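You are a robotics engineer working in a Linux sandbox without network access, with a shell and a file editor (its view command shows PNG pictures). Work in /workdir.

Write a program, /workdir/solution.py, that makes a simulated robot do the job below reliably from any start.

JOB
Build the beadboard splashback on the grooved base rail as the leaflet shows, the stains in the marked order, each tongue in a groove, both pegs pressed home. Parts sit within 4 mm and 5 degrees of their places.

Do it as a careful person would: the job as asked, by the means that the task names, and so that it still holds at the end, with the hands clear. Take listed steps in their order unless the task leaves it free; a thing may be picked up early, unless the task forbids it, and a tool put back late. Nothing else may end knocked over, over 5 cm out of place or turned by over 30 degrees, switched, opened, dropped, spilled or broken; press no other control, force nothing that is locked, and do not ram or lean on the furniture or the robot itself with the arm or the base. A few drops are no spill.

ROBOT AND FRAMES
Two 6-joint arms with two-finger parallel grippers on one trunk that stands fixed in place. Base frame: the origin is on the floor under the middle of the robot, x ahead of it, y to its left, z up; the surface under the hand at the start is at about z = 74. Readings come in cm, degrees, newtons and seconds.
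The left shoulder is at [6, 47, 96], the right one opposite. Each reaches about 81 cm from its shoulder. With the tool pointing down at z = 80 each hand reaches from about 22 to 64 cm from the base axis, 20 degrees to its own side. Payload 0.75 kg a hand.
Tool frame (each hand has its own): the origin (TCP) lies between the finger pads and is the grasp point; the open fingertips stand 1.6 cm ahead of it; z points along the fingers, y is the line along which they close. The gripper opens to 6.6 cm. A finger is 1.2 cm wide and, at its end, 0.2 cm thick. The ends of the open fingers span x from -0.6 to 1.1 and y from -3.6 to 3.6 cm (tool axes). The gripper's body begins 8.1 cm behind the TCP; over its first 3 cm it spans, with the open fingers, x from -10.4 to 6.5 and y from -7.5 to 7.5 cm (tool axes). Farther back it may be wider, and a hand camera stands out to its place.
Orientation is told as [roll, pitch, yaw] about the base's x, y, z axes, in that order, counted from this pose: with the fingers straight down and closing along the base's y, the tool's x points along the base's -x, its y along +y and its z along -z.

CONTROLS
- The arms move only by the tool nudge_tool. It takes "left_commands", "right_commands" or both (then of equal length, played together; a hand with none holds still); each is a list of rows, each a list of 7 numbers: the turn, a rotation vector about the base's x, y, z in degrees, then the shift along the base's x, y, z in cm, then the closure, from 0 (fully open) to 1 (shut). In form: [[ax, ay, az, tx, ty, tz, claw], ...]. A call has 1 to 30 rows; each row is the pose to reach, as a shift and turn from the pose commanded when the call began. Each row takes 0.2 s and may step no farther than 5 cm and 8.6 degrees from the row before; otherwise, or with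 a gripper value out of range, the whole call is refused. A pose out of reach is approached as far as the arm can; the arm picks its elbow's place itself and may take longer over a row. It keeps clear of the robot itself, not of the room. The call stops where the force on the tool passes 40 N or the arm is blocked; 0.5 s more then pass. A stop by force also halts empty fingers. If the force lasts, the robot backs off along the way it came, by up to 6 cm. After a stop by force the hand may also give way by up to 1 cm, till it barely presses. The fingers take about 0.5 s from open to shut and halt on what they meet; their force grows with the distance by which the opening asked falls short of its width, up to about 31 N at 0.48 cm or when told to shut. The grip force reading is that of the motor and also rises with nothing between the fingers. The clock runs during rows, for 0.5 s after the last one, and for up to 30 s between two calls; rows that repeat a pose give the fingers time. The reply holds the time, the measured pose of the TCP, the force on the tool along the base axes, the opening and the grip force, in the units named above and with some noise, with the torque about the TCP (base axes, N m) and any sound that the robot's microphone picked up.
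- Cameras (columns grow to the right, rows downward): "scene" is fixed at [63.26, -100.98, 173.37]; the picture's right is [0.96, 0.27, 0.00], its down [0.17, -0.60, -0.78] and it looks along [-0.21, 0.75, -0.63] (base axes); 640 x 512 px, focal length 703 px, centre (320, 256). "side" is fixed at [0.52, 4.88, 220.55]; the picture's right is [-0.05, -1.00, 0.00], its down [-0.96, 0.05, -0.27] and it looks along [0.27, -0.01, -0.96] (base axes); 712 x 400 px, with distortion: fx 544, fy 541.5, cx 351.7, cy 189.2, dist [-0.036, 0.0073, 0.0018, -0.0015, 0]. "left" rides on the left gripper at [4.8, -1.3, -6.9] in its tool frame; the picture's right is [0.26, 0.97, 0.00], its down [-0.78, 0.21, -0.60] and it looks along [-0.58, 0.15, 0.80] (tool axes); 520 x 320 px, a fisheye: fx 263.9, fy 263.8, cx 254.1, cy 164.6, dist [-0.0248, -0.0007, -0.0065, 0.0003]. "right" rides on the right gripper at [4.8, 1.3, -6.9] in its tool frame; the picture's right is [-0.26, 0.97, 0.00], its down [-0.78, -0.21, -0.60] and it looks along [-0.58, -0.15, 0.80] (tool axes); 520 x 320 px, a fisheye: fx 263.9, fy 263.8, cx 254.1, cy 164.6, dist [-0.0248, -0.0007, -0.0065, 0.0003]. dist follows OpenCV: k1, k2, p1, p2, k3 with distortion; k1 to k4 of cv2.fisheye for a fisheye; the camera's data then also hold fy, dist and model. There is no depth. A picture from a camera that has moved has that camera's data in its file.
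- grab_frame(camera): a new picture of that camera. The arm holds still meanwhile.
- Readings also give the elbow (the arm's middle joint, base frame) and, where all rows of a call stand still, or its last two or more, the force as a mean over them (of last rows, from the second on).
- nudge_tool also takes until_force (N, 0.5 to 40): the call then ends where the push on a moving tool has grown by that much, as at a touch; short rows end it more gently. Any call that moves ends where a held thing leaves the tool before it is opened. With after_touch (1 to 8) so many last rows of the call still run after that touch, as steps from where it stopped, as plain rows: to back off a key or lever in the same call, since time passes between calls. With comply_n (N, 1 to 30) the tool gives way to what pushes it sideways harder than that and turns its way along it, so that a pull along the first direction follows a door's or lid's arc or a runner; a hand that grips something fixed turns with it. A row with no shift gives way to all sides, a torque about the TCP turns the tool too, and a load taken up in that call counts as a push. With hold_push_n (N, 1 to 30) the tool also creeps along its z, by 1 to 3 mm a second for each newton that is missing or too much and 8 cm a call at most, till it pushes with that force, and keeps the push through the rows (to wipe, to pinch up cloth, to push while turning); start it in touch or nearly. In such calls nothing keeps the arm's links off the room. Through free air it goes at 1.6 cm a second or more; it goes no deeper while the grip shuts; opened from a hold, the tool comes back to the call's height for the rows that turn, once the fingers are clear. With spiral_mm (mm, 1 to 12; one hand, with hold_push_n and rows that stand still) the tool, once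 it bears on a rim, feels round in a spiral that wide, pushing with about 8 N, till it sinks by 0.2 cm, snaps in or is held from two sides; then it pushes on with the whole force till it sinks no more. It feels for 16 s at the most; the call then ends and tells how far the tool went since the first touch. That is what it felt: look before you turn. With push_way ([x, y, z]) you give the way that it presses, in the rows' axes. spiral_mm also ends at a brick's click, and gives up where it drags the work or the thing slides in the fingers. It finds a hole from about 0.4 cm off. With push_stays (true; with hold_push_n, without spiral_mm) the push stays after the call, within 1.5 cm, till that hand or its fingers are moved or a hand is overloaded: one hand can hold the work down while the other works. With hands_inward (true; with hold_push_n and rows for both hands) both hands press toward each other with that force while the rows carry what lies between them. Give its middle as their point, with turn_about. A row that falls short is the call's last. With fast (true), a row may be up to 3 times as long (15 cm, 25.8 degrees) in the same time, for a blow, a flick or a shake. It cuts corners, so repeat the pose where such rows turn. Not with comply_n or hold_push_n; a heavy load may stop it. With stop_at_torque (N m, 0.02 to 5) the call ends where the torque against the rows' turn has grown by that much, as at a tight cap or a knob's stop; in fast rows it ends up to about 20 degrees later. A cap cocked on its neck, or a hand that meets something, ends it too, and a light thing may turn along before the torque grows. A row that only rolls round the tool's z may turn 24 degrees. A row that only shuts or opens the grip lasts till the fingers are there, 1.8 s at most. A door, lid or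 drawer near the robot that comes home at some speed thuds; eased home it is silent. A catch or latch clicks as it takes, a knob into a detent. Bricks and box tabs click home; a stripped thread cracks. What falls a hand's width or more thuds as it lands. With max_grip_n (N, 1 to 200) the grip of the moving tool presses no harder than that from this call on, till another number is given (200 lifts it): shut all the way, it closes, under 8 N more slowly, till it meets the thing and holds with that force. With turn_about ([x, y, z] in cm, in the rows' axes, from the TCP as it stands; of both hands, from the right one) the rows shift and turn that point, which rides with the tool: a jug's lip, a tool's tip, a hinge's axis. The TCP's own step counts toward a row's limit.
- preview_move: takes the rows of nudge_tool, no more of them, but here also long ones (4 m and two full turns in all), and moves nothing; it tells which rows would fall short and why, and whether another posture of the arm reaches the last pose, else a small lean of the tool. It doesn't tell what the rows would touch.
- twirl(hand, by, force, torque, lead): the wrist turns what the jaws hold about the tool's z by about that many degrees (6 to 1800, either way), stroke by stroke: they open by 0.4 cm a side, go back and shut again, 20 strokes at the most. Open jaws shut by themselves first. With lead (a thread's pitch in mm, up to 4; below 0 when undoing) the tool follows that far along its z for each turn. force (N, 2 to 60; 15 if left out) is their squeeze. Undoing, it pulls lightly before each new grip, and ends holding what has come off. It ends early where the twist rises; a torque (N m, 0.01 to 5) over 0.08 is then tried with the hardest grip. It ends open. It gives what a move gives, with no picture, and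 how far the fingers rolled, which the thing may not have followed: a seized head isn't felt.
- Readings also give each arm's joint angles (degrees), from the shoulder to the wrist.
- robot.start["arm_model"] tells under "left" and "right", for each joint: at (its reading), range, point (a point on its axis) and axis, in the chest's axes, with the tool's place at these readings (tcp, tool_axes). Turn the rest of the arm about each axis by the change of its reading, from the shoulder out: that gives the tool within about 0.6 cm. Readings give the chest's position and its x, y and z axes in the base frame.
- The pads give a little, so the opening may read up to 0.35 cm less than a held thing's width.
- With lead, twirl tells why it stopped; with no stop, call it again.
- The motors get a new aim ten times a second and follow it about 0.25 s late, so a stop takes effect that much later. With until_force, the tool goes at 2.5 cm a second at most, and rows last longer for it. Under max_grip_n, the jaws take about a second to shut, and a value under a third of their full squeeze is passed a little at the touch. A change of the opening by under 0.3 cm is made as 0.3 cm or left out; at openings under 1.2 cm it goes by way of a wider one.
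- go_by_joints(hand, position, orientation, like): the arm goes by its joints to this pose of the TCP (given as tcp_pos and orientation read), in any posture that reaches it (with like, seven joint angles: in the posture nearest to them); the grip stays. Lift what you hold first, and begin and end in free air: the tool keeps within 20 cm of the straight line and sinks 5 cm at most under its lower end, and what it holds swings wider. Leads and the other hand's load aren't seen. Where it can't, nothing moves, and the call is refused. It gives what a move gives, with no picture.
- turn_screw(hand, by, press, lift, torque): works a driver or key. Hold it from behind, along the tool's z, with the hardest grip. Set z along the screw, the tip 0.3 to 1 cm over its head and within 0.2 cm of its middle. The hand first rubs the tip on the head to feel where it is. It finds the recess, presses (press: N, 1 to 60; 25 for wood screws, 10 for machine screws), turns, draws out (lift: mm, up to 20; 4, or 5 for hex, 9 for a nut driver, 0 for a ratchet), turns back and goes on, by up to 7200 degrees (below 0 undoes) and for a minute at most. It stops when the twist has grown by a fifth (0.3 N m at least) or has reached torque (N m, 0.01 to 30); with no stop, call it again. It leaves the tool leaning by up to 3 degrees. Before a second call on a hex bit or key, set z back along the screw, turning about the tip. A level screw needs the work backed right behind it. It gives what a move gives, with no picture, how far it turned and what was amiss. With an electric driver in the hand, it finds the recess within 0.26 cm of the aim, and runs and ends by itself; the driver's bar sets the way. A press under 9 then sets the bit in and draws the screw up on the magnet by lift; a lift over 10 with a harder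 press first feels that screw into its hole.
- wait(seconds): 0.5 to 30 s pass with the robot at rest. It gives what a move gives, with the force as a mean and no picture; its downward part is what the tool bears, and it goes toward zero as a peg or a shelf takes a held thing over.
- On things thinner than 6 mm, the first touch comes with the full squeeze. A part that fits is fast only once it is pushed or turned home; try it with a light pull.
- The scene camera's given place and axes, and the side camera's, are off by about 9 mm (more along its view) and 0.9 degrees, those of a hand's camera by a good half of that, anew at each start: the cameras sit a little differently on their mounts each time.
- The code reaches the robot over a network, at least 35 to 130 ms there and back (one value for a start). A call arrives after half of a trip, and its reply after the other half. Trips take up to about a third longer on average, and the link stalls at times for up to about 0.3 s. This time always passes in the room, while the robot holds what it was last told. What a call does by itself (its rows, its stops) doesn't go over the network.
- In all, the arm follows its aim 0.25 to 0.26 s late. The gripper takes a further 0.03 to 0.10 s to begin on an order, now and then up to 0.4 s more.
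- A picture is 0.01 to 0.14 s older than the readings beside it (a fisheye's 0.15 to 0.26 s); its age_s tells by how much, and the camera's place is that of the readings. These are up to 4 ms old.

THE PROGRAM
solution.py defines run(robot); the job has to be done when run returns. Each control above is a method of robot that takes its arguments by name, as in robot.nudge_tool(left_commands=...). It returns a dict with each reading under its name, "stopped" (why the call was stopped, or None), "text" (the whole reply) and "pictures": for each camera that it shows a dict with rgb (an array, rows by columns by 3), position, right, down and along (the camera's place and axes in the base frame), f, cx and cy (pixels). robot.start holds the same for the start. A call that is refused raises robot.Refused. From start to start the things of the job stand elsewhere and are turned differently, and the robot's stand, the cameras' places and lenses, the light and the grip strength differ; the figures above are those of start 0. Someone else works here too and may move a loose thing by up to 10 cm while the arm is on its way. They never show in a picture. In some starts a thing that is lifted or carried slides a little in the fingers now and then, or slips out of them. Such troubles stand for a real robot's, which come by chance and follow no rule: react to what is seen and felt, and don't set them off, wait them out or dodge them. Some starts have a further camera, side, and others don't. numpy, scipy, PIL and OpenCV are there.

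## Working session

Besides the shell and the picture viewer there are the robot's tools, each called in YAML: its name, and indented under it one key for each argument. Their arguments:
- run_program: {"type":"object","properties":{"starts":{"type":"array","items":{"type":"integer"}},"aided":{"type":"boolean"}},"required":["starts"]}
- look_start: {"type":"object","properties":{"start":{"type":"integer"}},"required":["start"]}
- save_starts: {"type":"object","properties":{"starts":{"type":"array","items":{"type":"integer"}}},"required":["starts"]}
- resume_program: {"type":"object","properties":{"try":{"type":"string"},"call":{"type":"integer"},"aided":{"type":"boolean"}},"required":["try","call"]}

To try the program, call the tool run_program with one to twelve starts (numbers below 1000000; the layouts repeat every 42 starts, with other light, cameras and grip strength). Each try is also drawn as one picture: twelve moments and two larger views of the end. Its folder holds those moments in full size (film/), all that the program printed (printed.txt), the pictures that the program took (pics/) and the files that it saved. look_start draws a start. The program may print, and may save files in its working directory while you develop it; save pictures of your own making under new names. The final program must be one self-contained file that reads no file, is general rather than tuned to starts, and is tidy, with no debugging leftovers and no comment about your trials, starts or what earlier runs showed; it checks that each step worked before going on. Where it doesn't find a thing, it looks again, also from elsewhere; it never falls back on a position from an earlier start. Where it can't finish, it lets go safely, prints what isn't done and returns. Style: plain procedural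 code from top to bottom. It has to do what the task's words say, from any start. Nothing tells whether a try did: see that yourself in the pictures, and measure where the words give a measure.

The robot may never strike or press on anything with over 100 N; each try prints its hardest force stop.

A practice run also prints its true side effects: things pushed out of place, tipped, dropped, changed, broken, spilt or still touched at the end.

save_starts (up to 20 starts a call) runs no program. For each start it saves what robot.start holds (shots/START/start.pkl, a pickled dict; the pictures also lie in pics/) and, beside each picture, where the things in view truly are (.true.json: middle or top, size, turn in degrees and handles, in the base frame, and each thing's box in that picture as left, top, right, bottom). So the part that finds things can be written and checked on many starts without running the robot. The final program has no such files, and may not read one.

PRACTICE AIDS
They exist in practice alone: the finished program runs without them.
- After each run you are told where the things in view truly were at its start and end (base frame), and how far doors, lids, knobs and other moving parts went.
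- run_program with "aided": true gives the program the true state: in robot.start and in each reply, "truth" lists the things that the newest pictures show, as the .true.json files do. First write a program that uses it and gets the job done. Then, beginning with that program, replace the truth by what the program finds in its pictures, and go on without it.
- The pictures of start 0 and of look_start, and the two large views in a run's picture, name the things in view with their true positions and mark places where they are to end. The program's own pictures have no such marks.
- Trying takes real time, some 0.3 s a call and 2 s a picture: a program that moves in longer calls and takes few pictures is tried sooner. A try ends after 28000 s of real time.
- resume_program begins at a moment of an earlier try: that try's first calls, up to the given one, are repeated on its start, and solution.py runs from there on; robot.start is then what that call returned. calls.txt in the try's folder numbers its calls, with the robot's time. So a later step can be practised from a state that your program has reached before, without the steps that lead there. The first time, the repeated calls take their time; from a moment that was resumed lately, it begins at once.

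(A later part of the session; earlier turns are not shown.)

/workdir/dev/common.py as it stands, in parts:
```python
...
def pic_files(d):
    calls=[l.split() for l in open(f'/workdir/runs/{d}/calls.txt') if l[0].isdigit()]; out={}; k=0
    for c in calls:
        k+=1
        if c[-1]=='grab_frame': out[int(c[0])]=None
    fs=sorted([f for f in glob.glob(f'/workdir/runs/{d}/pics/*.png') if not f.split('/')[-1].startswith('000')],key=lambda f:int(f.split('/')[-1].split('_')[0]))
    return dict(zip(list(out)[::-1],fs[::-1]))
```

View /workdir/v/m.png

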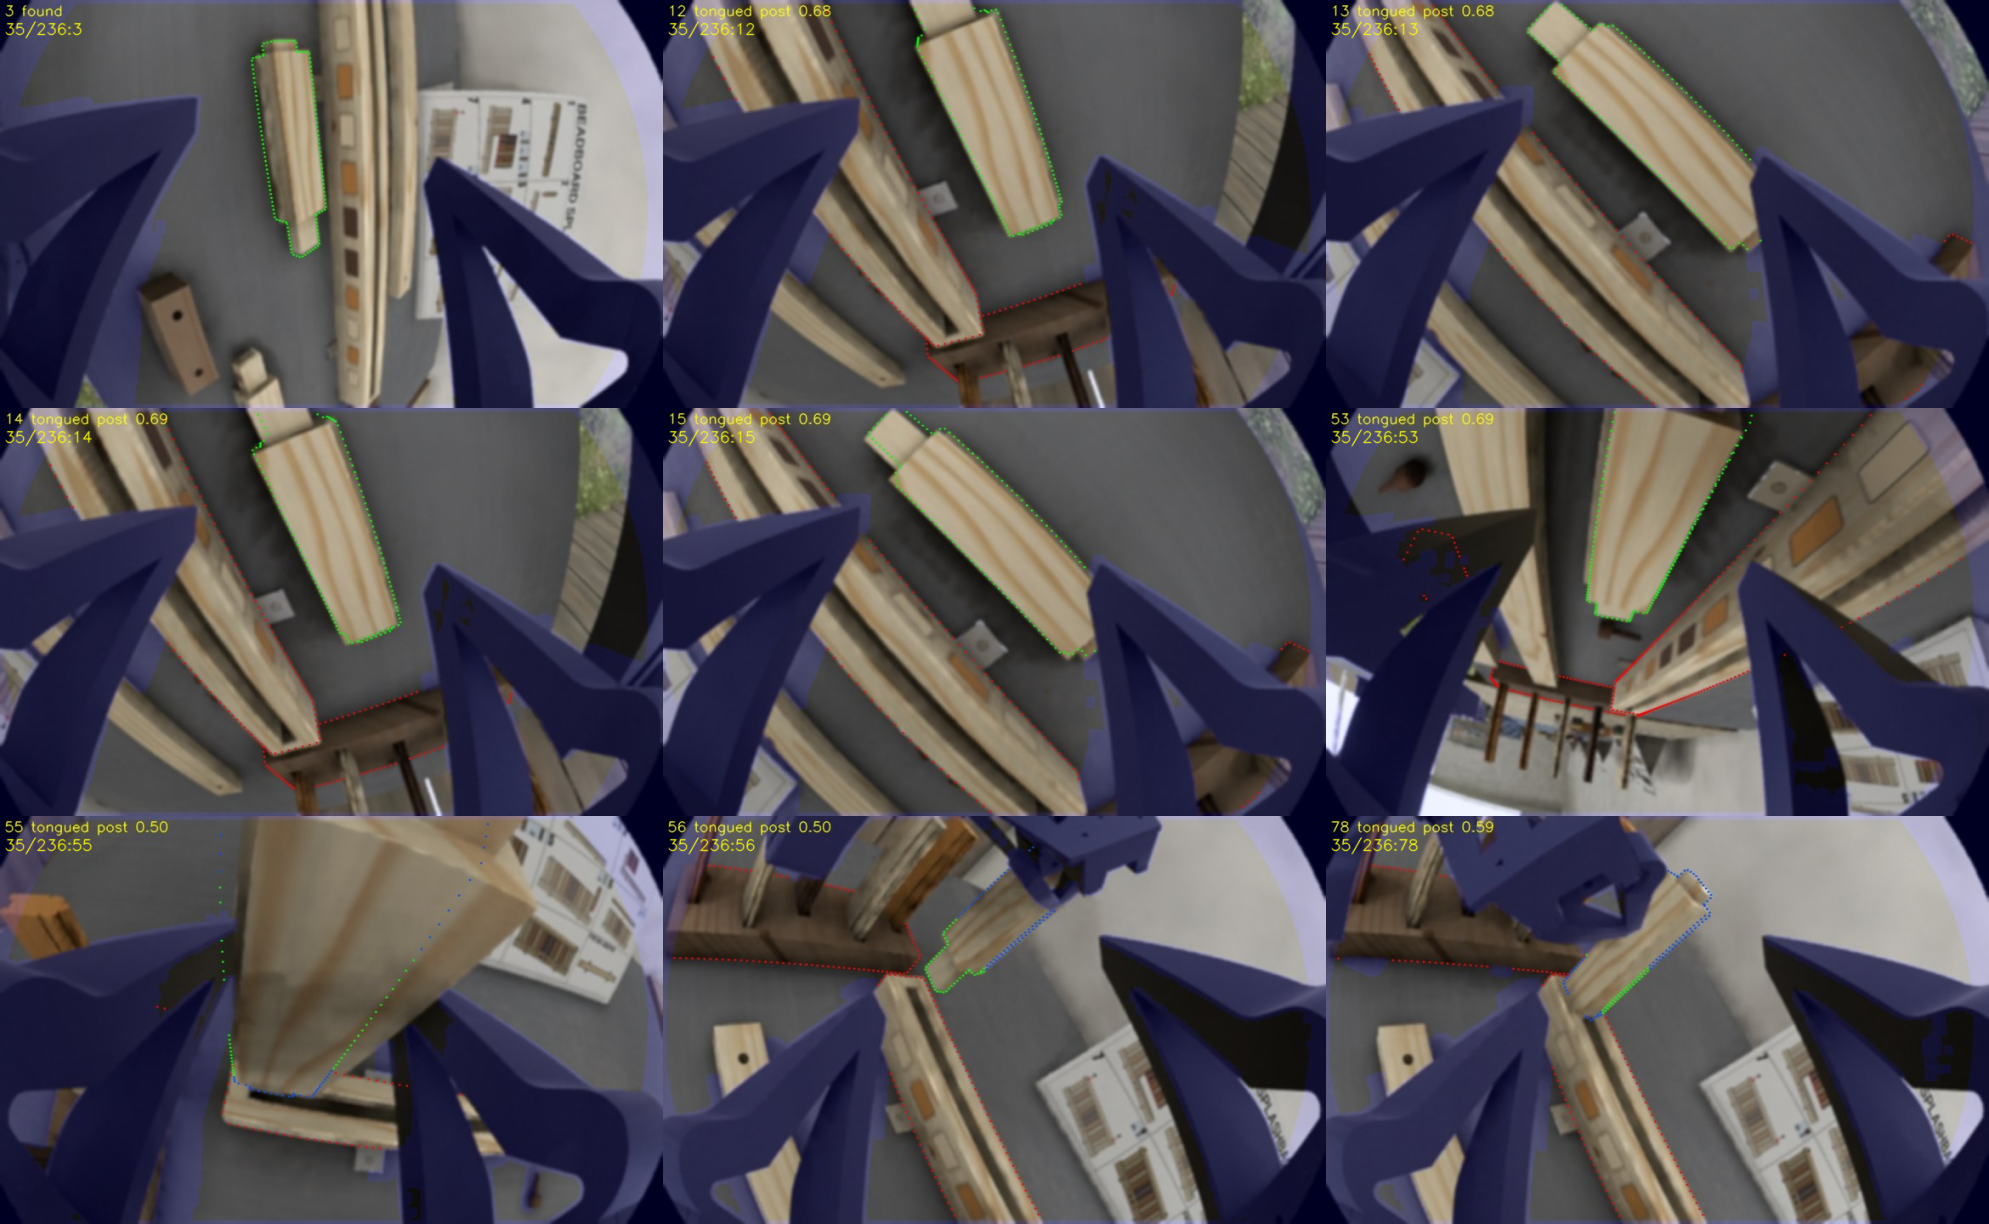

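```bash
cd /workdir; cat src/p4_vision.py src/p8_find.py
```

```text
# ---------------------------------------------------------------- pictures

def project(lens, points):
    """Pixels of points given in the camera's frame."""
    x, y, z = points[..., 0], points[..., 1], points[..., 2]
    k = lens.get("dist")
    if lens.get("model") == "fisheye":
        radius = np.hypot(x, y) + 1e-9
        angle = np.minimum(np.arctan2(radius, z), 1.5)
        scale = angle * np.polyval([*k[3::-1], 1], angle ** 2) / radius
        x, y = x * scale, y * scale
    else:
        x, y = x / np.maximum(z, 1), y / np.maximum(z, 1)
        if k is not None:
            r2 = np.minimum(x * x + y * y, 2)
            scale = np.polyval([k[4], k[1], k[0], 1], r2)
            x, y = (x * scale + 2 * k[2] * x * y + k[3] * (r2 + 2 * x * x),
                    y * scale + 2 * k[3] * x * y + k[2] * (r2 + 2 * y * y))
    return np.stack([lens["f"] * x + lens["cx"], lens.get("fy", lens["f"]) * y + lens["cy"]], -1)


def pixels(shot, points):
    return project(shot.lens, (points - shot.T[:3, 3]) @ shot.T[:3, :3])


def sample(image, uv):
    """Bilinear values of a picture at pixels uv; zero outside it."""
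    flat = uv.reshape(-1, 2).astype(np.float32)
    padded = np.pad(flat, ((0, 512 - len(flat) % 512), (0, 0))).reshape(-1, 512, 2)
    values = cv2.remap(image, padded, None, cv2.INTER_LINEAR).reshape((-1,) + image.shape[2:])
    return values[:len(flat)].reshape(uv.shape[:-1] + image.shape[2:])


def grey_gains(rgb):
    """Channel gains that make the picture's commonest tint, that of the table, neutral."""
    small = cv2.resize(rgb.astype(np.float32), None, fx=0.25, fy=0.25, interpolation=cv2.INTER_AREA).reshape(-1, 3)
    small = small[(small.min(1) > 35) & (small.max(1) < 170)]
    tints = np.log(small[:, [0, 2]] / small[:, [1]])
    centre = np.zeros(2)
    for width in (0.12, 0.08, 0.05, 0.04, 0.03, 0.03):
        weights = np.exp(-((tints - centre) ** 2).sum(1) / (2 * width ** 2)) + 1e-9
        centre = weights @ tints / weights.sum()
    return np.exp([-centre[0], 0, -centre[1]]).astype(np.float32)


def camera_pose(picture):
    turn = Rotation.from_matrix(np.array([picture["right"], picture["down"], picture["along"]]).T)
    return pose(turn.as_matrix(), picture["position"])


def make_shot(picture, gains):
    """A picture with its camera's pose, colour features, and how much each pixel looks like wood."""
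    rgb = picture["rgb"].astype(np.float32) * gains
    soft = cv2.GaussianBlur(rgb, (0, 0), 1.0)
    warmth = (soft[..., 0] - soft[..., 2]) / (soft.sum(2) + 40)
    mix = np.array([[1 / 3, 1 / 3, 1 / 3], [1.5, 0, -1.5], [-0.5, 1, -0.5]], np.float32)
    sharp = np.zeros(warmth.shape, np.uint8)
    sharp[3:-3, 3:-3] = 1
    if picture.get("model") == "fisheye":
        rows, columns = np.indices(warmth.shape)
        sharp[np.hypot(columns - picture["cx"], rows - picture["cy"]) > 0.96 * picture["f"]] = 0
    shot = Record(lens={k: v for k, v in picture.items() if k != "rgb"}, T=camera_pose(picture), rgb=soft, sharp=sharp,
                  features=cv2.GaussianBlur(rgb, (0, 0), 0.6) @ mix.T, wood=np.clip((warmth - 0.02) / 0.05, 0, 1))
    sort_pixels(shot, np.zeros(warmth.shape, bool))
    return shot


def sort_pixels(shot, robot):
    """Finds the table's brightness, how unlike the table each pixel is, and which pixels can be used.

    Those that may show the robot cannot; for edges, only those are left out that are as dark and grey as it is.
    """
    grey = shot.rgb.mean(2)
    shot.usable = shot.sharp * ~robot
    spots = apply(state.fixture.T, grid(np.arange(-30, 30.1), np.arange(-22, 12.1), [0]))
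    uv = pixels(shot, spots[in_view(shot, spots)])
    greys = sample(grey, uv)[sample(shot.wood, uv) < 0.2]
    shot.level = level = np.percentile(greys, 60) if len(greys) > 25 else 110.0
    bright = (grey - min(1.4 * level, 0.55 * level + 115)) / min(0.3 * level, 0.3 * (255 - level))
    shot.solid = np.maximum(shot.wood, np.clip(bright, 0, 1)).astype(np.float32)
    dull = (robot & (shot.wood < 0.5) & (grey < 0.9 * level)).astype(np.uint8)
    shot.for_edges = shot.sharp * (cv2.dilate(cv2.erode(dull, np.ones((3, 3), np.uint8)), np.ones((7, 7), np.uint8)) == 0)


def solids(things):
    """All boxes of these things: inverse poses, centres, half sizes."""
    boxes = [(inv(t.T), box.mean(0), (box[1] - box[0]) / 2) for t in things for box in t.shape.boxes]
    return [np.array(column) for column in zip(*boxes)]


def first_hit(origin, rays, things):
    """How far along each ray (in lengths of the ray) the first of the things is met; infinite if none."""
    if not things:
        return np.full(len(rays), np.inf)
    inverses, centres, halves = solids(things)
    start = (inverses[:, :3, :3] @ origin + inverses[:, :3, 3] - centres)[..., None]
    way = inverses[:, :3, :3] @ rays.T + 1e-9
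    middle, half = -start / way, halves[..., None] / abs(way)
    near, far = (middle - half).max(1), (middle + half).min(1)
    return np.where((near < far) & (near > 0), near, np.inf).min(0)


def in_view(shot, points, for_edges=False):
    usable = sample(shot.for_edges if for_edges else shot.usable, pixels(shot, points))
    return (usable > 0) & ((points - shot.T[:3, 3]) @ shot.T[:3, 2] > 1)


def outline(shot, thing):
    """The visible points of a thing's outline: place, pixel, outward normal, whether the table is behind, weight."""
    eye = shot.T[:3, 3]
    S = thing.shape.samples @ thing.T[:3, :3].T
    S[:, 0] += thing.T[:3, 3]
    facing = np.einsum("nij,nj->ni", S[:, 2:], eye - S[:, 0]) > 0
    S = S[facing[:, 0] != facing[:, 1]]
    S = S[in_view(shot, S[:, 0], for_edges=True)]
    points, runs = S[:, 0], S[:, 1]
    outward = unit(np.cross(runs, points - eye))
    outward *= np.sign((outward * (S[:, 2] + S[:, 3])).sum(1))[:, None]
    uv = pixels(shot, points)
    along = (pixels(shot, points + 0.1 * runs) - uv) * 10
    normals = unit(along[:, ::-1] * [1, -1])
    normals *= np.sign(((pixels(shot, points + 0.05 * outward) - uv) * normals).sum(1))[:, None]
    distance = norm(points - eye, axis=1)
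    others = obstacles(thing) + [thing]
    clear = first_hit(eye, points + 0.07 * unit(S[:, 2] + S[:, 3]) - eye, others) > 1 - 0.02 / distance
    clear &= norm(along, axis=1) * distance / shot.lens["f"] > 0.15 * norm(runs, axis=1)
    beside = points + outward * (2.5 * distance / shot.lens["f"])[:, None] - eye
    clear &= np.isinf(first_hit(eye, beside, [thing])) | (thing.kind == "fixture")
    ground = apply(inv(state.fixture.T), eye + beside * ((TABLE - eye[2]) / np.minimum(beside[:, 2], -1e-6))[:, None])
    plain = np.isinf(first_hit(eye, beside, others)) & (abs(ground[:, 0]) < 48) & (abs(ground[:, 1] + 2) < 24)
    weights = np.minimum(norm(along, axis=1) / 4, 1)
    return points[clear], uv[clear], normals[clear], plain[clear], weights[clear]


def edge_profiles(shot, uv, normals, plain, offsets):
    """Along each normal: the picture's gradient, and how much it looks like a thing's outline (0 to 1)."""
    line = uv[:, None] + offsets[None, :, None] * normals[:, None]
    across, along = normals[:, None], normals[:, None, ::-1] * [1, -1]
    change = sum(sample(shot.features, line - across / 2 + k * along) -
                 sample(shot.features, line + across / 2 + k * along) for k in (-0.8, 0.8)) / 2
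    gradient = norm(change, axis=2)
    solid, wood = (np.clip(1.6 * (sample(image, line - 2.5 * across) - sample(image, line + 2.5 * across)), 0, 1)
                   for image in (shot.solid, shot.wood))
    likeness = gradient ** 2 / (gradient ** 2 + 50) * np.where(plain[:, None], solid, 0.3 + 0.5 * wood)
    return gradient, likeness * sample(shot.for_edges, line)


def edge_rows(shot, points, uv, normals, centre):
    """How far each outline point moves along its normal, in pixels, for a small shift and turn about centre."""
    slope = np.stack([((pixels(shot, points + 0.01 * e) - uv) * normals).sum(1) / 0.01 for e in np.eye(3)], 1)
    return np.c_[slope, np.cross(points - centre, slope)]


def best_guess(rows, likeness, weights, offsets, mean, covariance):
    """The shift and turn, drawn about mean, that lays the outline best on the edges."""
    random = np.random.default_rng(len(rows))
    step = offsets[1] - offsets[0]
    centre, spread, stiffness = mean, covariance, inv(covariance)
    for _ in range(7):
        blur = max(1.0, 0.25 * np.sqrt(np.mean(((rows @ spread) * rows).sum(1))))
        table = cv2.GaussianBlur(likeness.astype(np.float32), (0, 0), blur / step, sigmaY=0.01,
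                                 borderType=cv2.BORDER_CONSTANT) * (weights * blur)[:, None]
        guesses = centre + random.normal(size=(700, 6)) @ np.linalg.cholesky(spread).T
        columns = np.clip(np.rint((guesses @ rows.T - offsets[0]) / step), 0, len(offsets) - 1).astype(int)
        scores = table[np.arange(len(rows)), columns].sum(1)
        scores -= 0.004 * weights.sum() * (((guesses - mean) @ stiffness) * (guesses - mean)).sum(1)
        best = guesses[np.argsort(-scores)[:35]]
        centre, spread = best.mean(0), 0.9 * np.cov(best.T) + 0.1 * spread
    return centre


def fit_outline(shots, thing, mover, covariance):
    """Moves mover (the thing, or the shot's camera) until the thing's outline lies on the pictures' edges.

    Returns the share of the outline that found an edge, its length, and the normal equations of the edges.
    """
    sign = 1 if mover is thing else -1
    expected, stiffness = mover.T.copy(), inv(covariance)
    result = Record(share=0.0, length=0.0, H=np.zeros((6, 6)), g=np.zeros(6))
    for stage, reach in enumerate((None, None, 4.0, 2.5, 2.0)):
        seen = [(shot, *outline(shot, thing)) for shot in shots]
        seen = [entry for entry in seen if len(entry[1])]
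        if sum(len(entry[1]) for entry in seen) < 8:
            return result
        rows = sign * np.concatenate([edge_rows(s, P, uv, n, mover.T[:3, 3]) for s, P, uv, n, _, _ in seen])
        weights = np.concatenate([entry[5] for entry in seen])
        if reach is None:
            spread = covariance * (1.0, 0.15)[stage]
            doubt = np.sqrt(np.mean(((rows @ spread) * rows).sum(1)))
            if doubt < 1.2:
                continue
            offsets = np.linspace(-1, 1, 81) * min(3.5 * doubt + 3, 70)
        else:
            offsets = np.arange(-reach - 0.5, reach + 0.6, 0.5)
        profiles = [edge_profiles(s, uv, n, plain, offsets) for s, _, uv, n, plain, _ in seen]
        gradient, likeness = (np.concatenate(column) for column in zip(*profiles))
        if reach is None:
            mover.T = nudged(mover.T, best_guess(rows, likeness, weights, offsets, np.zeros(6), spread))
            continue
        peaks = (gradient[:, 1:-1] >= gradient[:, :-2]) & (gradient[:, 1:-1] > gradient[:, 2:])
        merit = peaks * likeness[:, 1:-1] * np.sqrt(gradient[:, 1:-1]) * np.exp(-(offsets[1:-1] / reach) ** 2)
        index, column = np.arange(len(rows)), merit.argmax(1) + 1
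        before, peak, after = (gradient[index, column + k] for k in (-1, 0, 1))
        found = offsets[column] + np.clip(0.25 * (before - after) / np.minimum(before - 2 * peak + after, -1e-6), -1, 1)
        trust = likeness[index, column] * (merit.max(1) > 0)
        move, away = np.zeros(6), gap(mover.T, expected)
        for _ in range(5):
            misses = rows @ move - found
            pull = weights * trust / (1 + (misses / (0.3 * reach)) ** 2) ** 2 / 0.7 ** 2
            result.H = rows.T @ (rows * pull[:, None])
            move -= np.linalg.solve(result.H + stiffness, rows.T @ (pull * misses) + stiffness @ (away + move))
        mover.T = nudged(mover.T, move)
        misses = rows @ move - found
        result.g = rows.T @ (pull * misses)
        result.length = weights.sum()
        near = abs(misses) < np.clip(0.1 * norm(rows[:, :3], axis=1), 1, 1.6)
        result.share = weights[near & (trust > 0.12)].sum() / result.length
    return result


def spread_of(T, shifts, turns):
    """Covariance in the base's axes from standard deviations (cm, degrees) along the axes of T."""
    axes = np.kron(np.eye(2), T[:3, :3])
    return axes @ np.diag(np.r_[shifts, np.multiply(turns, DEG)] ** 2) @ axes.T


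# ---------------------------------------------------------------- finding things

def place_fixture(T):
    """Enters the rail and the racks, with a board in each slot of the racks, at T."""
    state.things = []
    state.fixture = add_thing("fixture", T, "fixed")
    for x, y in RACK_SLOTS:
        add_thing("board", in_panel(x, y, 8.5), "rack")


def find_fixture(pictures):
    """Finds the rail and the racks in the pictures of the fixed cameras, searching all of the table before the robot."""
    middle = shift(52, 0, TABLE) @ spin(2, -np.pi / 2)
    place_fixture(middle)
    shots = [make_shot(picture, grey_gains(picture["rgb"])) for picture in pictures]
    tops = np.concatenate([grid(np.arange(a[0] + 1, b[0], 1.7), np.arange(a[1] + 0.8, b[1], 1.4), [b[2]])
                           for a, b in SHAPES["fixture"].boxes])
    around = grid(np.arange(-46, 46.1, 1.7), np.arange(-25, 9.1, 1.7), [0])
    apart = np.min([np.maximum(a - around, around - b)[:, :2].max(1) for a, b in SHAPES["fixture"].boxes], 0)
    around = around[(apart > 0.8) & (apart < 5)]
    probes = []
    for shot in shots:
        eye = shot.T[:3, 3]
        bare = around[np.isinf(first_hit(eye, apply(middle, around) - eye, state.things))]
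        probes.append((shot, cv2.GaussianBlur(shot.wood, (0, 0), 1.5), np.r_[tops, bare],
                       np.r_[np.full(len(tops), 1 / len(tops)), np.full(len(bare), -1 / len(bare))]))
    best = np.zeros(3)
    for steps in ((np.arange(-20, 21, 2), np.arange(-24, 25, 2), np.arange(-15, 16, 5)),
                  (np.arange(-2, 2.1, 0.5), np.arange(-2, 2.1, 0.5), np.arange(-4, 4.1, 1))):
        guesses = best + grid(*steps)
        poses = middle @ spin(2, guesses[:, 2] * DEG)
        poses[:, :2, 3] += guesses[:, :2]
        scores = np.concatenate([sum(sample(wood, pixels(shot, apply(part, points))) @ signs
                                     for shot, wood, points, signs in probes)
                                 for part in np.array_split(poses, 16)])
        best = guesses[scores.argmax()]
    place_fixture(poses[scores.argmax()])
    fit_outline(shots[:1], state.fixture, state.fixture, spread_of(middle, (0.7, 0.7, 0.001), (0.001, 0.001, 1.5)))
    place_fixture(state.fixture.T)


CELL = 0.2
MAP_X, MAP_Y = np.arange(-54, 54, CELL), np.arange(-28, 42, CELL)
POST_PRINT = [(-1.9, 1.9, -7.85, 5.35), (-1.2, 1.2, -8.85, 8.85)]
FOOTPRINTS = {"leaflet": [(-21, 21, 0, 12)], "cap": [(-26.5, 26.5, -1.8, 1.8)], "tongued post": POST_PRINT,
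              "grooved post": POST_PRINT, "board": [(-2.3, 2.3, -8, 8)],
              "peg": [(-0.8, 0.8, -1.9, -0.7), (-0.35, 0.35, -0.7, 1.8)]}
LYING = spin(0, np.pi / 2)
ON_FACE = [shift(z=1.3) @ LYING @ spin(2, a) for a in (0, np.pi)]
ON_EDGE = [shift(z=1.8) @ LYING @ spin(2, a) for a in (np.pi / 2, -np.pi / 2)]
RESTING = {"cap": [shift(z=1.1)], "peg": [shift(z=0.8) @ LYING],
           "grooved post": [ON_FACE[0], ON_EDGE[0]], "tongued post": [T @ shift(-0.1) for T in ON_FACE] + ON_EDGE[:1],
           "board": [shift(z=-0.7) @ T for T in ON_FACE]}


def table_map(shots):
    """The table from above, just over its top: 1 where all pictures show some unknown thing, 0 where it is bare."""
    points = apply(state.fixture.T, grid(MAP_X, MAP_Y, [0.85]))
    filled, views = np.ones(len(points), np.float32), np.zeros(len(points))
    for shot in shots:
        uv = pixels(shot, points)
        seen = sample(shot.usable * ~cover(shot, obstacles(), 0.15), uv) > 0
        seen &= (points - shot.T[:3, 3]) @ shot.T[:3, 2] > 1
        filled[seen] = np.minimum(filled, sample(shot.solid, uv))[seen]
        views += seen
    return np.minimum(filled, 0.3 + 0.35 * views).astype(np.float32).reshape(len(MAP_X), len(MAP_Y))


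def likely_places(filled, kind, count):
    """The places and turns (with scores) at which the kind's footprint matches the map best."""
    prints = np.array(FOOTPRINTS[kind], float)
    half = int(np.hypot(abs(prints[:, :2]).max(), abs(prints[:, 2:]).max()) / CELL) + 7
    cells = grid(*2 * [np.arange(-half, half + 1) * CELL], [0])
    best, turns = np.full(filled.shape, -1.0), np.zeros(filled.shape)
    for turn in {"leaflet": np.arange(-45, 46, 3), "cap": np.arange(-90, 90, 2)}.get(kind, np.arange(0, 360, 5)) * DEG:
        x, y, _ = apply(spin(2, -turn), cells).T
        apart = np.min([np.maximum.reduce([x0 - x, x - x1, y0 - y, y - y1]) for x0, x1, y0, y1 in prints], 0)
        inside, ring = apart < -0.05, (apart > 0.15) & (apart < 0.9) & ((y < 8) | (kind != "leaflet"))
        kernel = (inside / inside.sum() - ring / ring.sum()).reshape(2 * half + 1, -1).astype(np.float32)
        scores = cv2.filter2D(filled, -1, kernel, borderType=cv2.BORDER_CONSTANT)
        turns[scores > best], best = turn, np.maximum(best, scores)
    best[:, MAP_Y > (40 if kind == "leaflet" else 22)] = -1
    places = []
    for _ in range(count):
        i, j = np.unravel_index(best.argmax(), best.shape)
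        places.append((in_panel(MAP_X[i], MAP_Y[j]) @ spin(2, turns[i, j]), best[i, j]))
        best[max(0, i - 12):i + 13, max(0, j - 12):j + 13] = -1
    return [(T, score) for T, score in places if score > 0.35]


def nearest_shots(shots, thing, count=6):
    """The closest pictures that show most of the thing."""
    points = apply(thing.T, thing.shape.skin)
    return sorted(shots, key=lambda s: norm(s.T[:3, 3] - thing.T[:3, 3]) / (in_view(s, points).mean() ** 2 + 0.01))[:count]


def faces_of(box):
    """Points spread over a box's faces, and their outward normals, each as long as the area that its point stands for."""
    counts = np.ceil((box[1] - box[0]) / 1.5)
    cell = (box[1] - box[0]) / counts
    lines = [low + size * (np.arange(count) + 0.5) for low, size, count in zip(box[0], cell, counts)]
    points, normals = [], []
    for axis, side in np.ndindex(3, 2):
        points.append(grid(*lines[:axis], [box[side, axis]], *lines[axis + 1:]))
        normals += [np.eye(3)[axis] * (2 * side - 1) * cell.prod() / cell[axis]] * len(points[-1])
    return np.concatenate(points), np.array(normals)


def unexplained(shot):
    """For each pixel: 1 where it shows some unknown thing over the table, -1 where it shows the bare table, else 0."""
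    table = Record(T=state.fixture.T, shape=Record(boxes=np.array([[(-52, -27.5, -0.1), (52, 16, 0)]])))
    known = shot.usable * cover(shot, [table], 0) * ~cover(shot, obstacles(), 0.25)
    return cv2.GaussianBlur((2 * shot.solid - 1) * known, (0, 0), 2)


def fallen_pose(signs, thing, spots, start):
    """The pose, flat, upright or propped up, in which a board or post best covers what pictures show of unknown things.

    The search sets out from the pose start, turned every way, at each of the spots. Returns the score too.
    """
    random = np.random.default_rng(3)
    points, normals = faces_of(thing.shape.boxes[0])
    poses = spin(2, random.uniform(0, 2 * np.pi, len(spots))) @ start
    poses[:, :3, 3] += spots
    for size in np.geomspace(2.5, 0.1, 26):
        moves = size * random.normal(size=(len(poses), 6)) * random.uniform(0, 1.5, (len(poses), 1))
        poses[:, :3, 3] += moves[:, :3]
        poses[:, :3, :3] = poses[:, :3, :3] @ Rotation.from_rotvec(moves[:, 3:] * (9, 9, 18) * DEG).as_matrix()
        places, outward = apply(poses, points), normals @ np.swapaxes(poses[:, :3, :3], 1, 2)
        areas = [np.maximum(outward @ unit(shot.T[:3, 3] - poses[:, :3, 3])[..., None], 0)[..., 0] for shot, _ in signs]
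        scores = np.mean([(area * sample(sign, pixels(shot, places))).sum(1) for (shot, sign), area in zip(signs, areas)], 0)
        aloft = np.minimum(places[..., 2].min(1) - TABLE, room(places[:, ::2], np.zeros(len(points[::2])), obstacles()))
        scores -= np.maximum(-5 * aloft, 2 * aloft) + 0.3 * (poses[:, 2, 3] - TABLE)
        poses = np.repeat(poses[np.argsort(-scores)[:200]], 10, 0)
    return poses[0], scores.max()


def fallen_guesses(shots, thing, filled):
    """Poses, with their doubts and merits, in which a board or post may have come down."""
    random = np.random.default_rng(4)
    signs = [(shot, unexplained(shot)) for shot in shots]
    chances = (filled * (filled > 0.6) * (MAP_Y < 16)).ravel().astype(float) + 1e-6
    spots = np.r_[apply(state.fixture.T, random.choice(grid(MAP_X, MAP_Y, [0]), 5000, p=chances / chances.sum())),
                  random.normal((*thing.T[:2, 3], TABLE), (6, 6, 0), (3000, 3))]
    centre, guesses = shift(*thing.shape.boxes[0].mean(0)), []
    for start in (shift(z=3) @ LYING, shift(z=9.5)):
        T, score = fallen_pose(signs, thing, spots, start)
        body = T @ centre
        guesses += [(body @ spin(2, roll) @ spin(0, flip) @ inv(centre), spread_of(body, (0.5, 0.5, 0.6), (4, 4, 10)), 0.15)
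                    for roll, flip in grid(np.arange(4) * np.pi / 2, (0, np.pi)) if score > 0]
    return guesses


def slide_to_fit(shots, thing):
    """Tries a board or post further along its length, where its long edges fit as well, and keeps a clearly better pose."""
    before, fits = thing.T, []
    for along in (0, -1.5, 1.5, -3, 3, -4.5, 4.5):
        thing.T = before @ shift(z=along)
        fits.append((fit_outline(shots, thing, thing, spread_of(thing.T, (0.3, 0.3, 0.8), (2, 2, 4))), thing.T))
    scores = [fit.share * min(fit.length / (fits[0][0].length + 1), 1) for fit, _ in fits]
    thing.T = fits[np.argmax(scores)][1] if max(scores) > scores[0] + 0.08 else before


def find_on_table(shots, thing, fallen=False):
    """Looks in the pictures for a lost thing that lies on the table or, if fallen, on others; tells whether it was found."""
    filled, guesses, last = table_map(shots), [], thing.T
    for place, score in likely_places(filled, thing.kind, 3):
        doubt = spread_of(place, (0.25, 0.25, 0.03), (0.2, 0.2, 4 if thing.kind == "peg" else 1.2))
        guesses += [(place @ spin(2, turn) @ T, doubt, 0.3 * score) for T in RESTING[thing.kind] for turn in (0, np.pi)]
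    if fallen and thing.kind in UPRIGHTS:
        guesses += fallen_guesses(shots, thing, filled)
    found = []
    for thing.T, doubt, merit in guesses:
        share = fit_outline(nearest_shots(shots, thing), thing, thing, doubt).share
        found.append((share + merit, share, thing.T))
    _, share, T = max(found, key=lambda entry: entry[0], default=(0, 0, last))
    thing.T, thing.where = (T, "table") if share > 0.45 else (last, "lost")
    if fallen and thing.kind in UPRIGHTS and share > 0.45:
        slide_to_fit(nearest_shots(shots, thing), thing)
    return share > 0.45


def best_view(shots, faces, subject):
    """The picture that shows one of the faces (points and normal) largest: pixels a square cm, picture, points seen."""
    views = []
    for shot in shots:
        eye = shot.T[:3, 3]
        for points, normal in faces:
            seen = in_view(shot, points) & (first_hit(eye, points - eye, obstacles(subject)) > 0.995)
            sizes = shot.lens["f"] ** 2 * ((eye - points) @ normal) / norm(eye - points, axis=1) ** 3
            views.append((sizes.mean() * seen.mean() ** 3, shot, points[seen]))
    return max(views, key=lambda view: view[0])


def clear_view(shots, faces, subject, toward):
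    """A picture that shows one of the faces well, and the points seen; takes further pictures where there is none."""
    target = faces[0][0].mean(0)
    for aside in (0, -0.6, 0.6, None):
        size, shot, points = best_view(shots, faces, subject)
        if size > 12:
            return shot, points
        if aside is not None:
            shots.append(look_at(nearer_arm(target), target, np.add(toward, (aside, 0, 0)), 24, subject))
    raise GiveUp("a stain cannot be seen")


def colour_at(shot, points):
    """Brightness, red to green and green to blue, as logarithms."""
    red, green, blue = np.log(np.median(sample(shot.rgb, pixels(shot, points)), 0) / shot.level + 0.02)
    return np.array([green, red - green, green - blue])


STAINS = {"bare": (0.65, 0.09, 0.18), "honey": (0.27, 0.35, 0.59), "walnut": (-0.4, 0.33, 0.25)}


def mark_colour(shots, index):
    """The colour of a mark on the rail's front, in the light in which the rail's own wood looks bare."""
    patch = apply(in_panel(board_x(index)), grid((-2.3, -0.6, -0.1, 0.4, 2.1), [-2.25], (2.2, 2.5, 2.8)))
    shot, points = clear_view(shots, [(patch, -state.fixture.T[:3, 1])], None, (0, -1, 0.9))
    on_mark = norm(points - patch.mean(0), axis=1) < 1
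    return colour_at(shot, points[on_mark]) - colour_at(shot, points[~on_mark]) + STAINS["bare"]


def board_colour(shots, board):
    faces = [(apply(board.T, grid((-1.5, -0.2, 1), [0.6 * side], np.linspace(3.5, 7, 5))), side * board.T[:3, 1]) for side in (-1, 1)]
    return colour_at(*clear_view(shots, faces, board, (0, -0.6, 1)))


def match_stains(shots):
    """Gives each board the stain that it has, and returns the stains that the marks ask for, from left to right."""
    boards, stains = things_of("board"), np.array(list(STAINS.values()))
    wanted, offered = (norm((np.array(colours)[:, None] - stains) * (weight, 1.5, 1.2), axis=2) ** 2 for colours, weight in (
        ([mark_colour(shots, index) for index in range(BOARD_COUNT)], 0.5), ([board_colour(shots, b) for b in boards], 0.25)))
    unlike = wanted[:, None] + offered[None]
    marks = []
    for mark, board in zip(*linear_sum_assignment(unlike.min(2))):
        boards[board].stain = list(STAINS)[unlike[mark, board].argmin()]
        marks.append(boards[board].stain)
    return marks


def groove_shade(shot, thing, side):
    """How much darker the middle of one narrow side (side is -1 or 1 along the thing's x) is than its lips."""
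    edge, lip = -side * thing.shape.boxes[0, 0, 0], 0.7 * thing.shape.boxes[0, 1, 1]
    lines = np.array([apply(thing.T, grid([edge], [y], np.arange(-5, 7, 0.5))) for y in (-lip, lip, -0.1, 0, 0.1)])
    eye = shot.T[:3, 3]
    seen = in_view(shot, lines).all(0) & (first_hit(eye, lines[3] - eye, obstacles(thing)) > 1)
    light = np.log(sample(shot.features[..., 0], pixels(shot, lines)) + 10)
    return np.median((light[:2].min(0) - light[2:].min(0))[seen]) if seen.sum() > 5 else 0.0


def find_hole(shots, near):
    """The middle of the dark hole in the cap's top, from the rays to it and from the frame near, where it should be."""
    steps = np.arange(-1.6, 1.61, 0.04)
    points = apply(near, grid(steps, steps, [0]))
    H = np.eye(3) / 0.25 ** 2
    g, sighted = H @ near[:3, 3], False
    for shot in shots:
        seen = in_view(shot, points).astype(np.float32)
        grey = sample(shot.features[..., 0], pixels(shot, points))
        spot, around = (np.divide(*(cv2.GaussianBlur(image.reshape(len(steps), -1), (0, 0), size) + 1e-6
                                    for image in (seen * grey, seen))).ravel() for size in (4, 14))
        dark = seen * (1 - spot / around) * (norm(points - near[:3, 3], axis=1) < 1.1)
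        if dark.max() > 0.1:
            ray = unit(points[dark.argmax()] - shot.T[:3, 3])
            across = (np.eye(3) - np.outer(ray, ray)) / 0.04 ** 2
            H, g, sighted = H + across, g + across @ shot.T[:3, 3], True
    if not sighted:
        raise Setback("the hand's camera does not show the hole")
    return np.linalg.solve(H, g)
```

```bash
cd /workdir; cat > dev/t1.py <<'EOF'
exec(open('/workdir/dev/common.py').read())
p=pic_files('035_start236'); print([k for k in p if k<40])
ims=[cv2.imread(p[k]) for k in (32,34)]
ov=[cv2.imread(f'/workdir/runs/035_start236/f{n:03d}.jpg') for n in (12,13)]
a=np.hstack([cv2.resize(im[0:200,160:370],None,fx=4.5,fy=4.5,interpolation=cv2.INTER_CUBIC) for im in ims])
b=np.hstack([cv2.resize(im[0:300,240:555],None,fx=3,fy=3,interpolation=cv2.INTER_CUBIC) for im in ov])
cv2.imwrite('/workdir/v/m.png',np.vstack([a,b]))
EOF
python3 dev/t1.py; cat src/p5_calib.py
```

```text
[38, 34, 32, 30, 28, 26, 24, 22, 20, 18, 16, 13, 11, 9, 7, 5, 3]
# ---------------------------------------------------------------- where the hands truly are
# Each arm has a list of corrections, fitted to its camera's pictures of the rail and the racks:
# base (6), camera mount (6), and for each joint an offset, a give under gravity and two waves.

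CORRECTION_DOUBT = np.r_[1.6, 1.6, 0.4, np.array([0.3, 0.3, 1.2]) * DEG, 0.35, 0.35, 0.6, np.full(3, 0.25 * DEG),
                         np.array([1, 1.5, 1.5, 2, 2, 2]) * DEG, np.array([0.01, 0.15, 0.15, 1, 1, 0.01]) * DEG,
                         np.full(12, 0.4 * DEG)]
PICTURE_NOISE = np.diag(np.r_[np.full(3, 0.04), np.full(3, 0.09 * DEG)] ** 2)


def joint_errors(arm, u, corrections):
    offset, give, sine, cosine = corrections[12:].reshape(4, 6)
    return offset + give * gravity_torque(arm, u) + sine * np.sin(u) + cosine * np.cos(u)


def base_error(arm, corrections):
    return shift(*arm.shoulder) @ twist(corrections[:6]) @ shift(*-arm.shoulder)


def true_links(arm, u, corrections=None):
    corrections = arm.corrections if corrections is None else corrections
    base = base_error(arm, corrections)
    return [base @ frame for frame in links(arm, u + joint_errors(arm, u, corrections))]


def tool_pose(arm):
    return true_links(arm, arm.joints)[-1]


def camera_mount(arm, corrections=None):
    return arm.mount @ twist((arm.corrections if corrections is None else corrections)[6:12])


def solve(arm, T):
    """Joint readings at which the tool is truly at T."""
    goal = joints_for(arm, inv(base_error(arm, arm.corrections)) @ T)
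    return goal - joint_errors(arm, goal - joint_errors(arm, goal, arm.corrections), arm.corrections)


def camera_slopes(arm, u):
    """Camera poses for an array of joint readings, and their change with each correction."""
    def cameras(corrections):
        return true_links(arm, u, corrections)[-1] @ camera_mount(arm, corrections)

    now = cameras(arm.corrections)
    moved = np.stack([cameras(arm.corrections + 1e-5 * e) for e in np.eye(len(arm.corrections))], 1)
    turn = moved[..., :3, :3] @ np.swapaxes(now[:, None, :3, :3], -1, -2)
    slopes = np.concatenate([moved[..., :3, 3] - now[:, None, :3, 3], turn[..., [2, 0, 1], [1, 2, 0]]], -1)
    return now, np.swapaxes(slopes, 1, 2) / 1e-5


def calibrate(arm):
    """Fits the arm's corrections to all its sightings so far."""
    for _ in range(3 if len(arm.sightings) < 6 else 1):
        H = np.diag(CORRECTION_DOUBT ** -2.0)
        g = H @ arm.corrections
        H[6:12, 6:12] += arm.finger_fit.H
        g[6:12] += arm.finger_fit.H @ (arm.corrections[6:12] - arm.finger_fit.mount)
        poses, slopes = camera_slopes(arm, np.array([s.joints for s in arm.sightings]))
        for sighting, T, J in zip(arm.sightings, poses, slopes):
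            miss = gap(T, sighting.T)
            weight = 1 if sighting is arm.sightings[-1] else 1 / (1 + miss @ sighting.H @ miss / 60)
            H += weight * J.T @ sighting.H @ J
            g += weight * J.T @ (sighting.H @ miss + sighting.g)
        arm.covariance = inv(H)
        arm.corrections = arm.corrections - arm.covariance @ g


def register(arm, shot):
    """Finds the camera's true pose from the rail and the racks, and learns from it."""
    poses, slopes = camera_slopes(arm, shot.joints[None])
    shot.T = poses[0]
    fit = fit_outline([shot], state.fixture, shot, slopes[0] @ arm.covariance @ slopes[0].T + 2 * PICTURE_NOISE)
    arm.sightings = [sighting for sighting in arm.sightings if sighting.joints is not shot.joints]
    if fit.share < 0.45 or fit.length < 25:
        shot.T = poses[0]
        return
    soften = inv(np.eye(6) + fit.H @ PICTURE_NOISE)
    arm.sightings.append(Record(joints=shot.joints, T=shot.T, H=soften @ fit.H, g=soften @ fit.g))
    calibrate(arm)


FINGER_LINES = [((0.87, 0.24, 1.6), (1.7, 1.96, -2.5), np.linspace(0.06, 0.85, 24)),
                ((0.6, 0, 1.6), (-0.11, 0, 1.6), np.linspace(0.25, 0.75, 5)),
                ((-0.11, 0, 1.6), (-1.58, 0.41, -2.5), np.linspace(0.06, 0.95, 24))]


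def fit_fingers(arm, shots):
    """Finds how the camera sits on the hand from the dark, open fingers in its pictures."""
    grey = np.mean([shot.features[..., 0] for shot in shots], 0)
    light = np.mean([np.log(shot.features[..., 0] + 25) for shot in shots], 0)
    view = Record(lens=shots[0].lens, T=arm.mount)
    lines = np.array([(np.add(a, f * np.subtract(b, a)), np.subtract(b, a), (0.2, 0.65, -0.45))
                      for a, b, fractions in FINGER_LINES for f in fractions])
    lines[:, [0, 2], 1] += OPENING / 2
    points, runs, middles = np.concatenate([lines, lines * [1, -1, 1]]).transpose(1, 0, 2)

    def seen():
        uv = pixels(view, points)
        normals = unit((pixels(view, points + 0.01 * runs) - uv)[:, ::-1] * [1, -1])
        return uv, normals * np.sign(((uv - pixels(view, middles)) * normals).sum(1))[:, None]

    steps = np.arange(-1.3, 1.31, 0.1)
    guesses = grid(steps, steps, np.arange(-2, 2.1, 0.2))
    uv, normals = project(view.lens, apply(inv(view.T), points) - guesses[:, None]), seen()[1]
    soft = cv2.GaussianBlur(light, (0, 0), 1.2)
    inside, outside = sample(soft, uv - 2.5 * normals), sample(soft, uv + 2.5 * normals)
    scores = (np.clip(outside - inside, -0.3, 0.3) * (inside > 1) * (outside > 1)).sum(1)
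    mount = np.r_[guesses[np.argmax(scores - 0.3 * (guesses ** 2).sum(1))], 0, 0, 0]
    stiffness = np.diag(CORRECTION_DOUBT[6:12] ** -2.0)
    for reach in (6, 4, 3, 2, 2, 2):
        view.T = arm.mount @ twist(mount)
        uv, normals = seen()
        offsets = np.arange(-reach - 1, reach + 1.1, 0.5)
        line = uv[:, None] + offsets[None, :, None] * normals[:, None]
        rise, slope = (sample(im, line[:, 2:]) - sample(im, line[:, :-2]) for im in (light, grey))
        index, column = np.arange(len(uv)), rise[:, 1:-1].argmax(1) + 1
        before, peak, after = (slope[index, column + k] for k in (-1, 0, 1))
        found = offsets[column + 1] + np.clip(0.25 * (before - after) / np.minimum(before - 2 * peak + after, -1e-6), -1, 1)
        rows = -edge_rows(view, points, uv, normals, view.T[:3, 3]) @ np.kron(np.eye(2), view.T[:3, :3])
        pull = np.clip(rise[index, column] / 0.1, 0, 1) ** 2 * (uv[:, 1] < len(grey) - 8)
        pull = pull / (1 + (found / (0.4 * reach)) ** 2) ** 2
        H = rows.T @ (rows * pull[:, None])
        mount = mount + np.linalg.solve(H + stiffness, rows.T @ (pull * found) - stiffness @ mount)
    H = inv(np.eye(6) + H @ np.diag(np.r_[np.full(3, 0.04), np.full(3, 0.3 * DEG)] ** 2)) @ H
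    return Record(mount=mount, H=H, share=np.mean(abs(found) < 1))


def begin_calibration(arm, picture):
    arm.gains = grey_gains(picture["rgb"])
    arm.mount = inv(links(arm, arm.joints)[-1]) @ camera_pose(picture)
    arm.corrections = np.zeros(len(CORRECTION_DOUBT))
    arm.covariance = np.diag(CORRECTION_DOUBT ** 2)
    arm.finger_fit = Record(mount=np.zeros(6), H=np.zeros((6, 6)))
    arm.sightings = []


FINGER_SECTIONS = ((1.7, (-0.3, 0.95), (0, 0.3)), (-2.5, (-1.65, 1.8), (0, 2.05)),
                   (-3.6, (-2.3, 2.3), (-0.2, 3.6)), (-5.5, (-3.6, 2.8), (-0.2, 4.2)), (-8, (-6, 2), (-0.2, 5)))


def own_fingers(arm, shot):
    """Which pixels the hand's own fingers cover."""
    into_camera = inv(camera_mount(arm))
    covered = np.zeros_like(shot.usable)
    for side in (-1, 1):
        rings = [grid(xs, side * (arm.width / 2 + np.array(ys)), [z]) for z, xs, ys in FINGER_SECTIONS]
        for a, b in zip(rings, rings[1:]):
            corners = np.concatenate([a + (b - a) * f for f in (0, 0.33, 0.67, 1)])
            uv = project(shot.lens, apply(into_camera, corners)).round().astype(np.int32)
            cv2.fillConvexPoly(covered, cv2.convexHull(uv), 1)
    return cv2.dilate(covered, np.ones((7, 7), np.uint8)) > 0
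```

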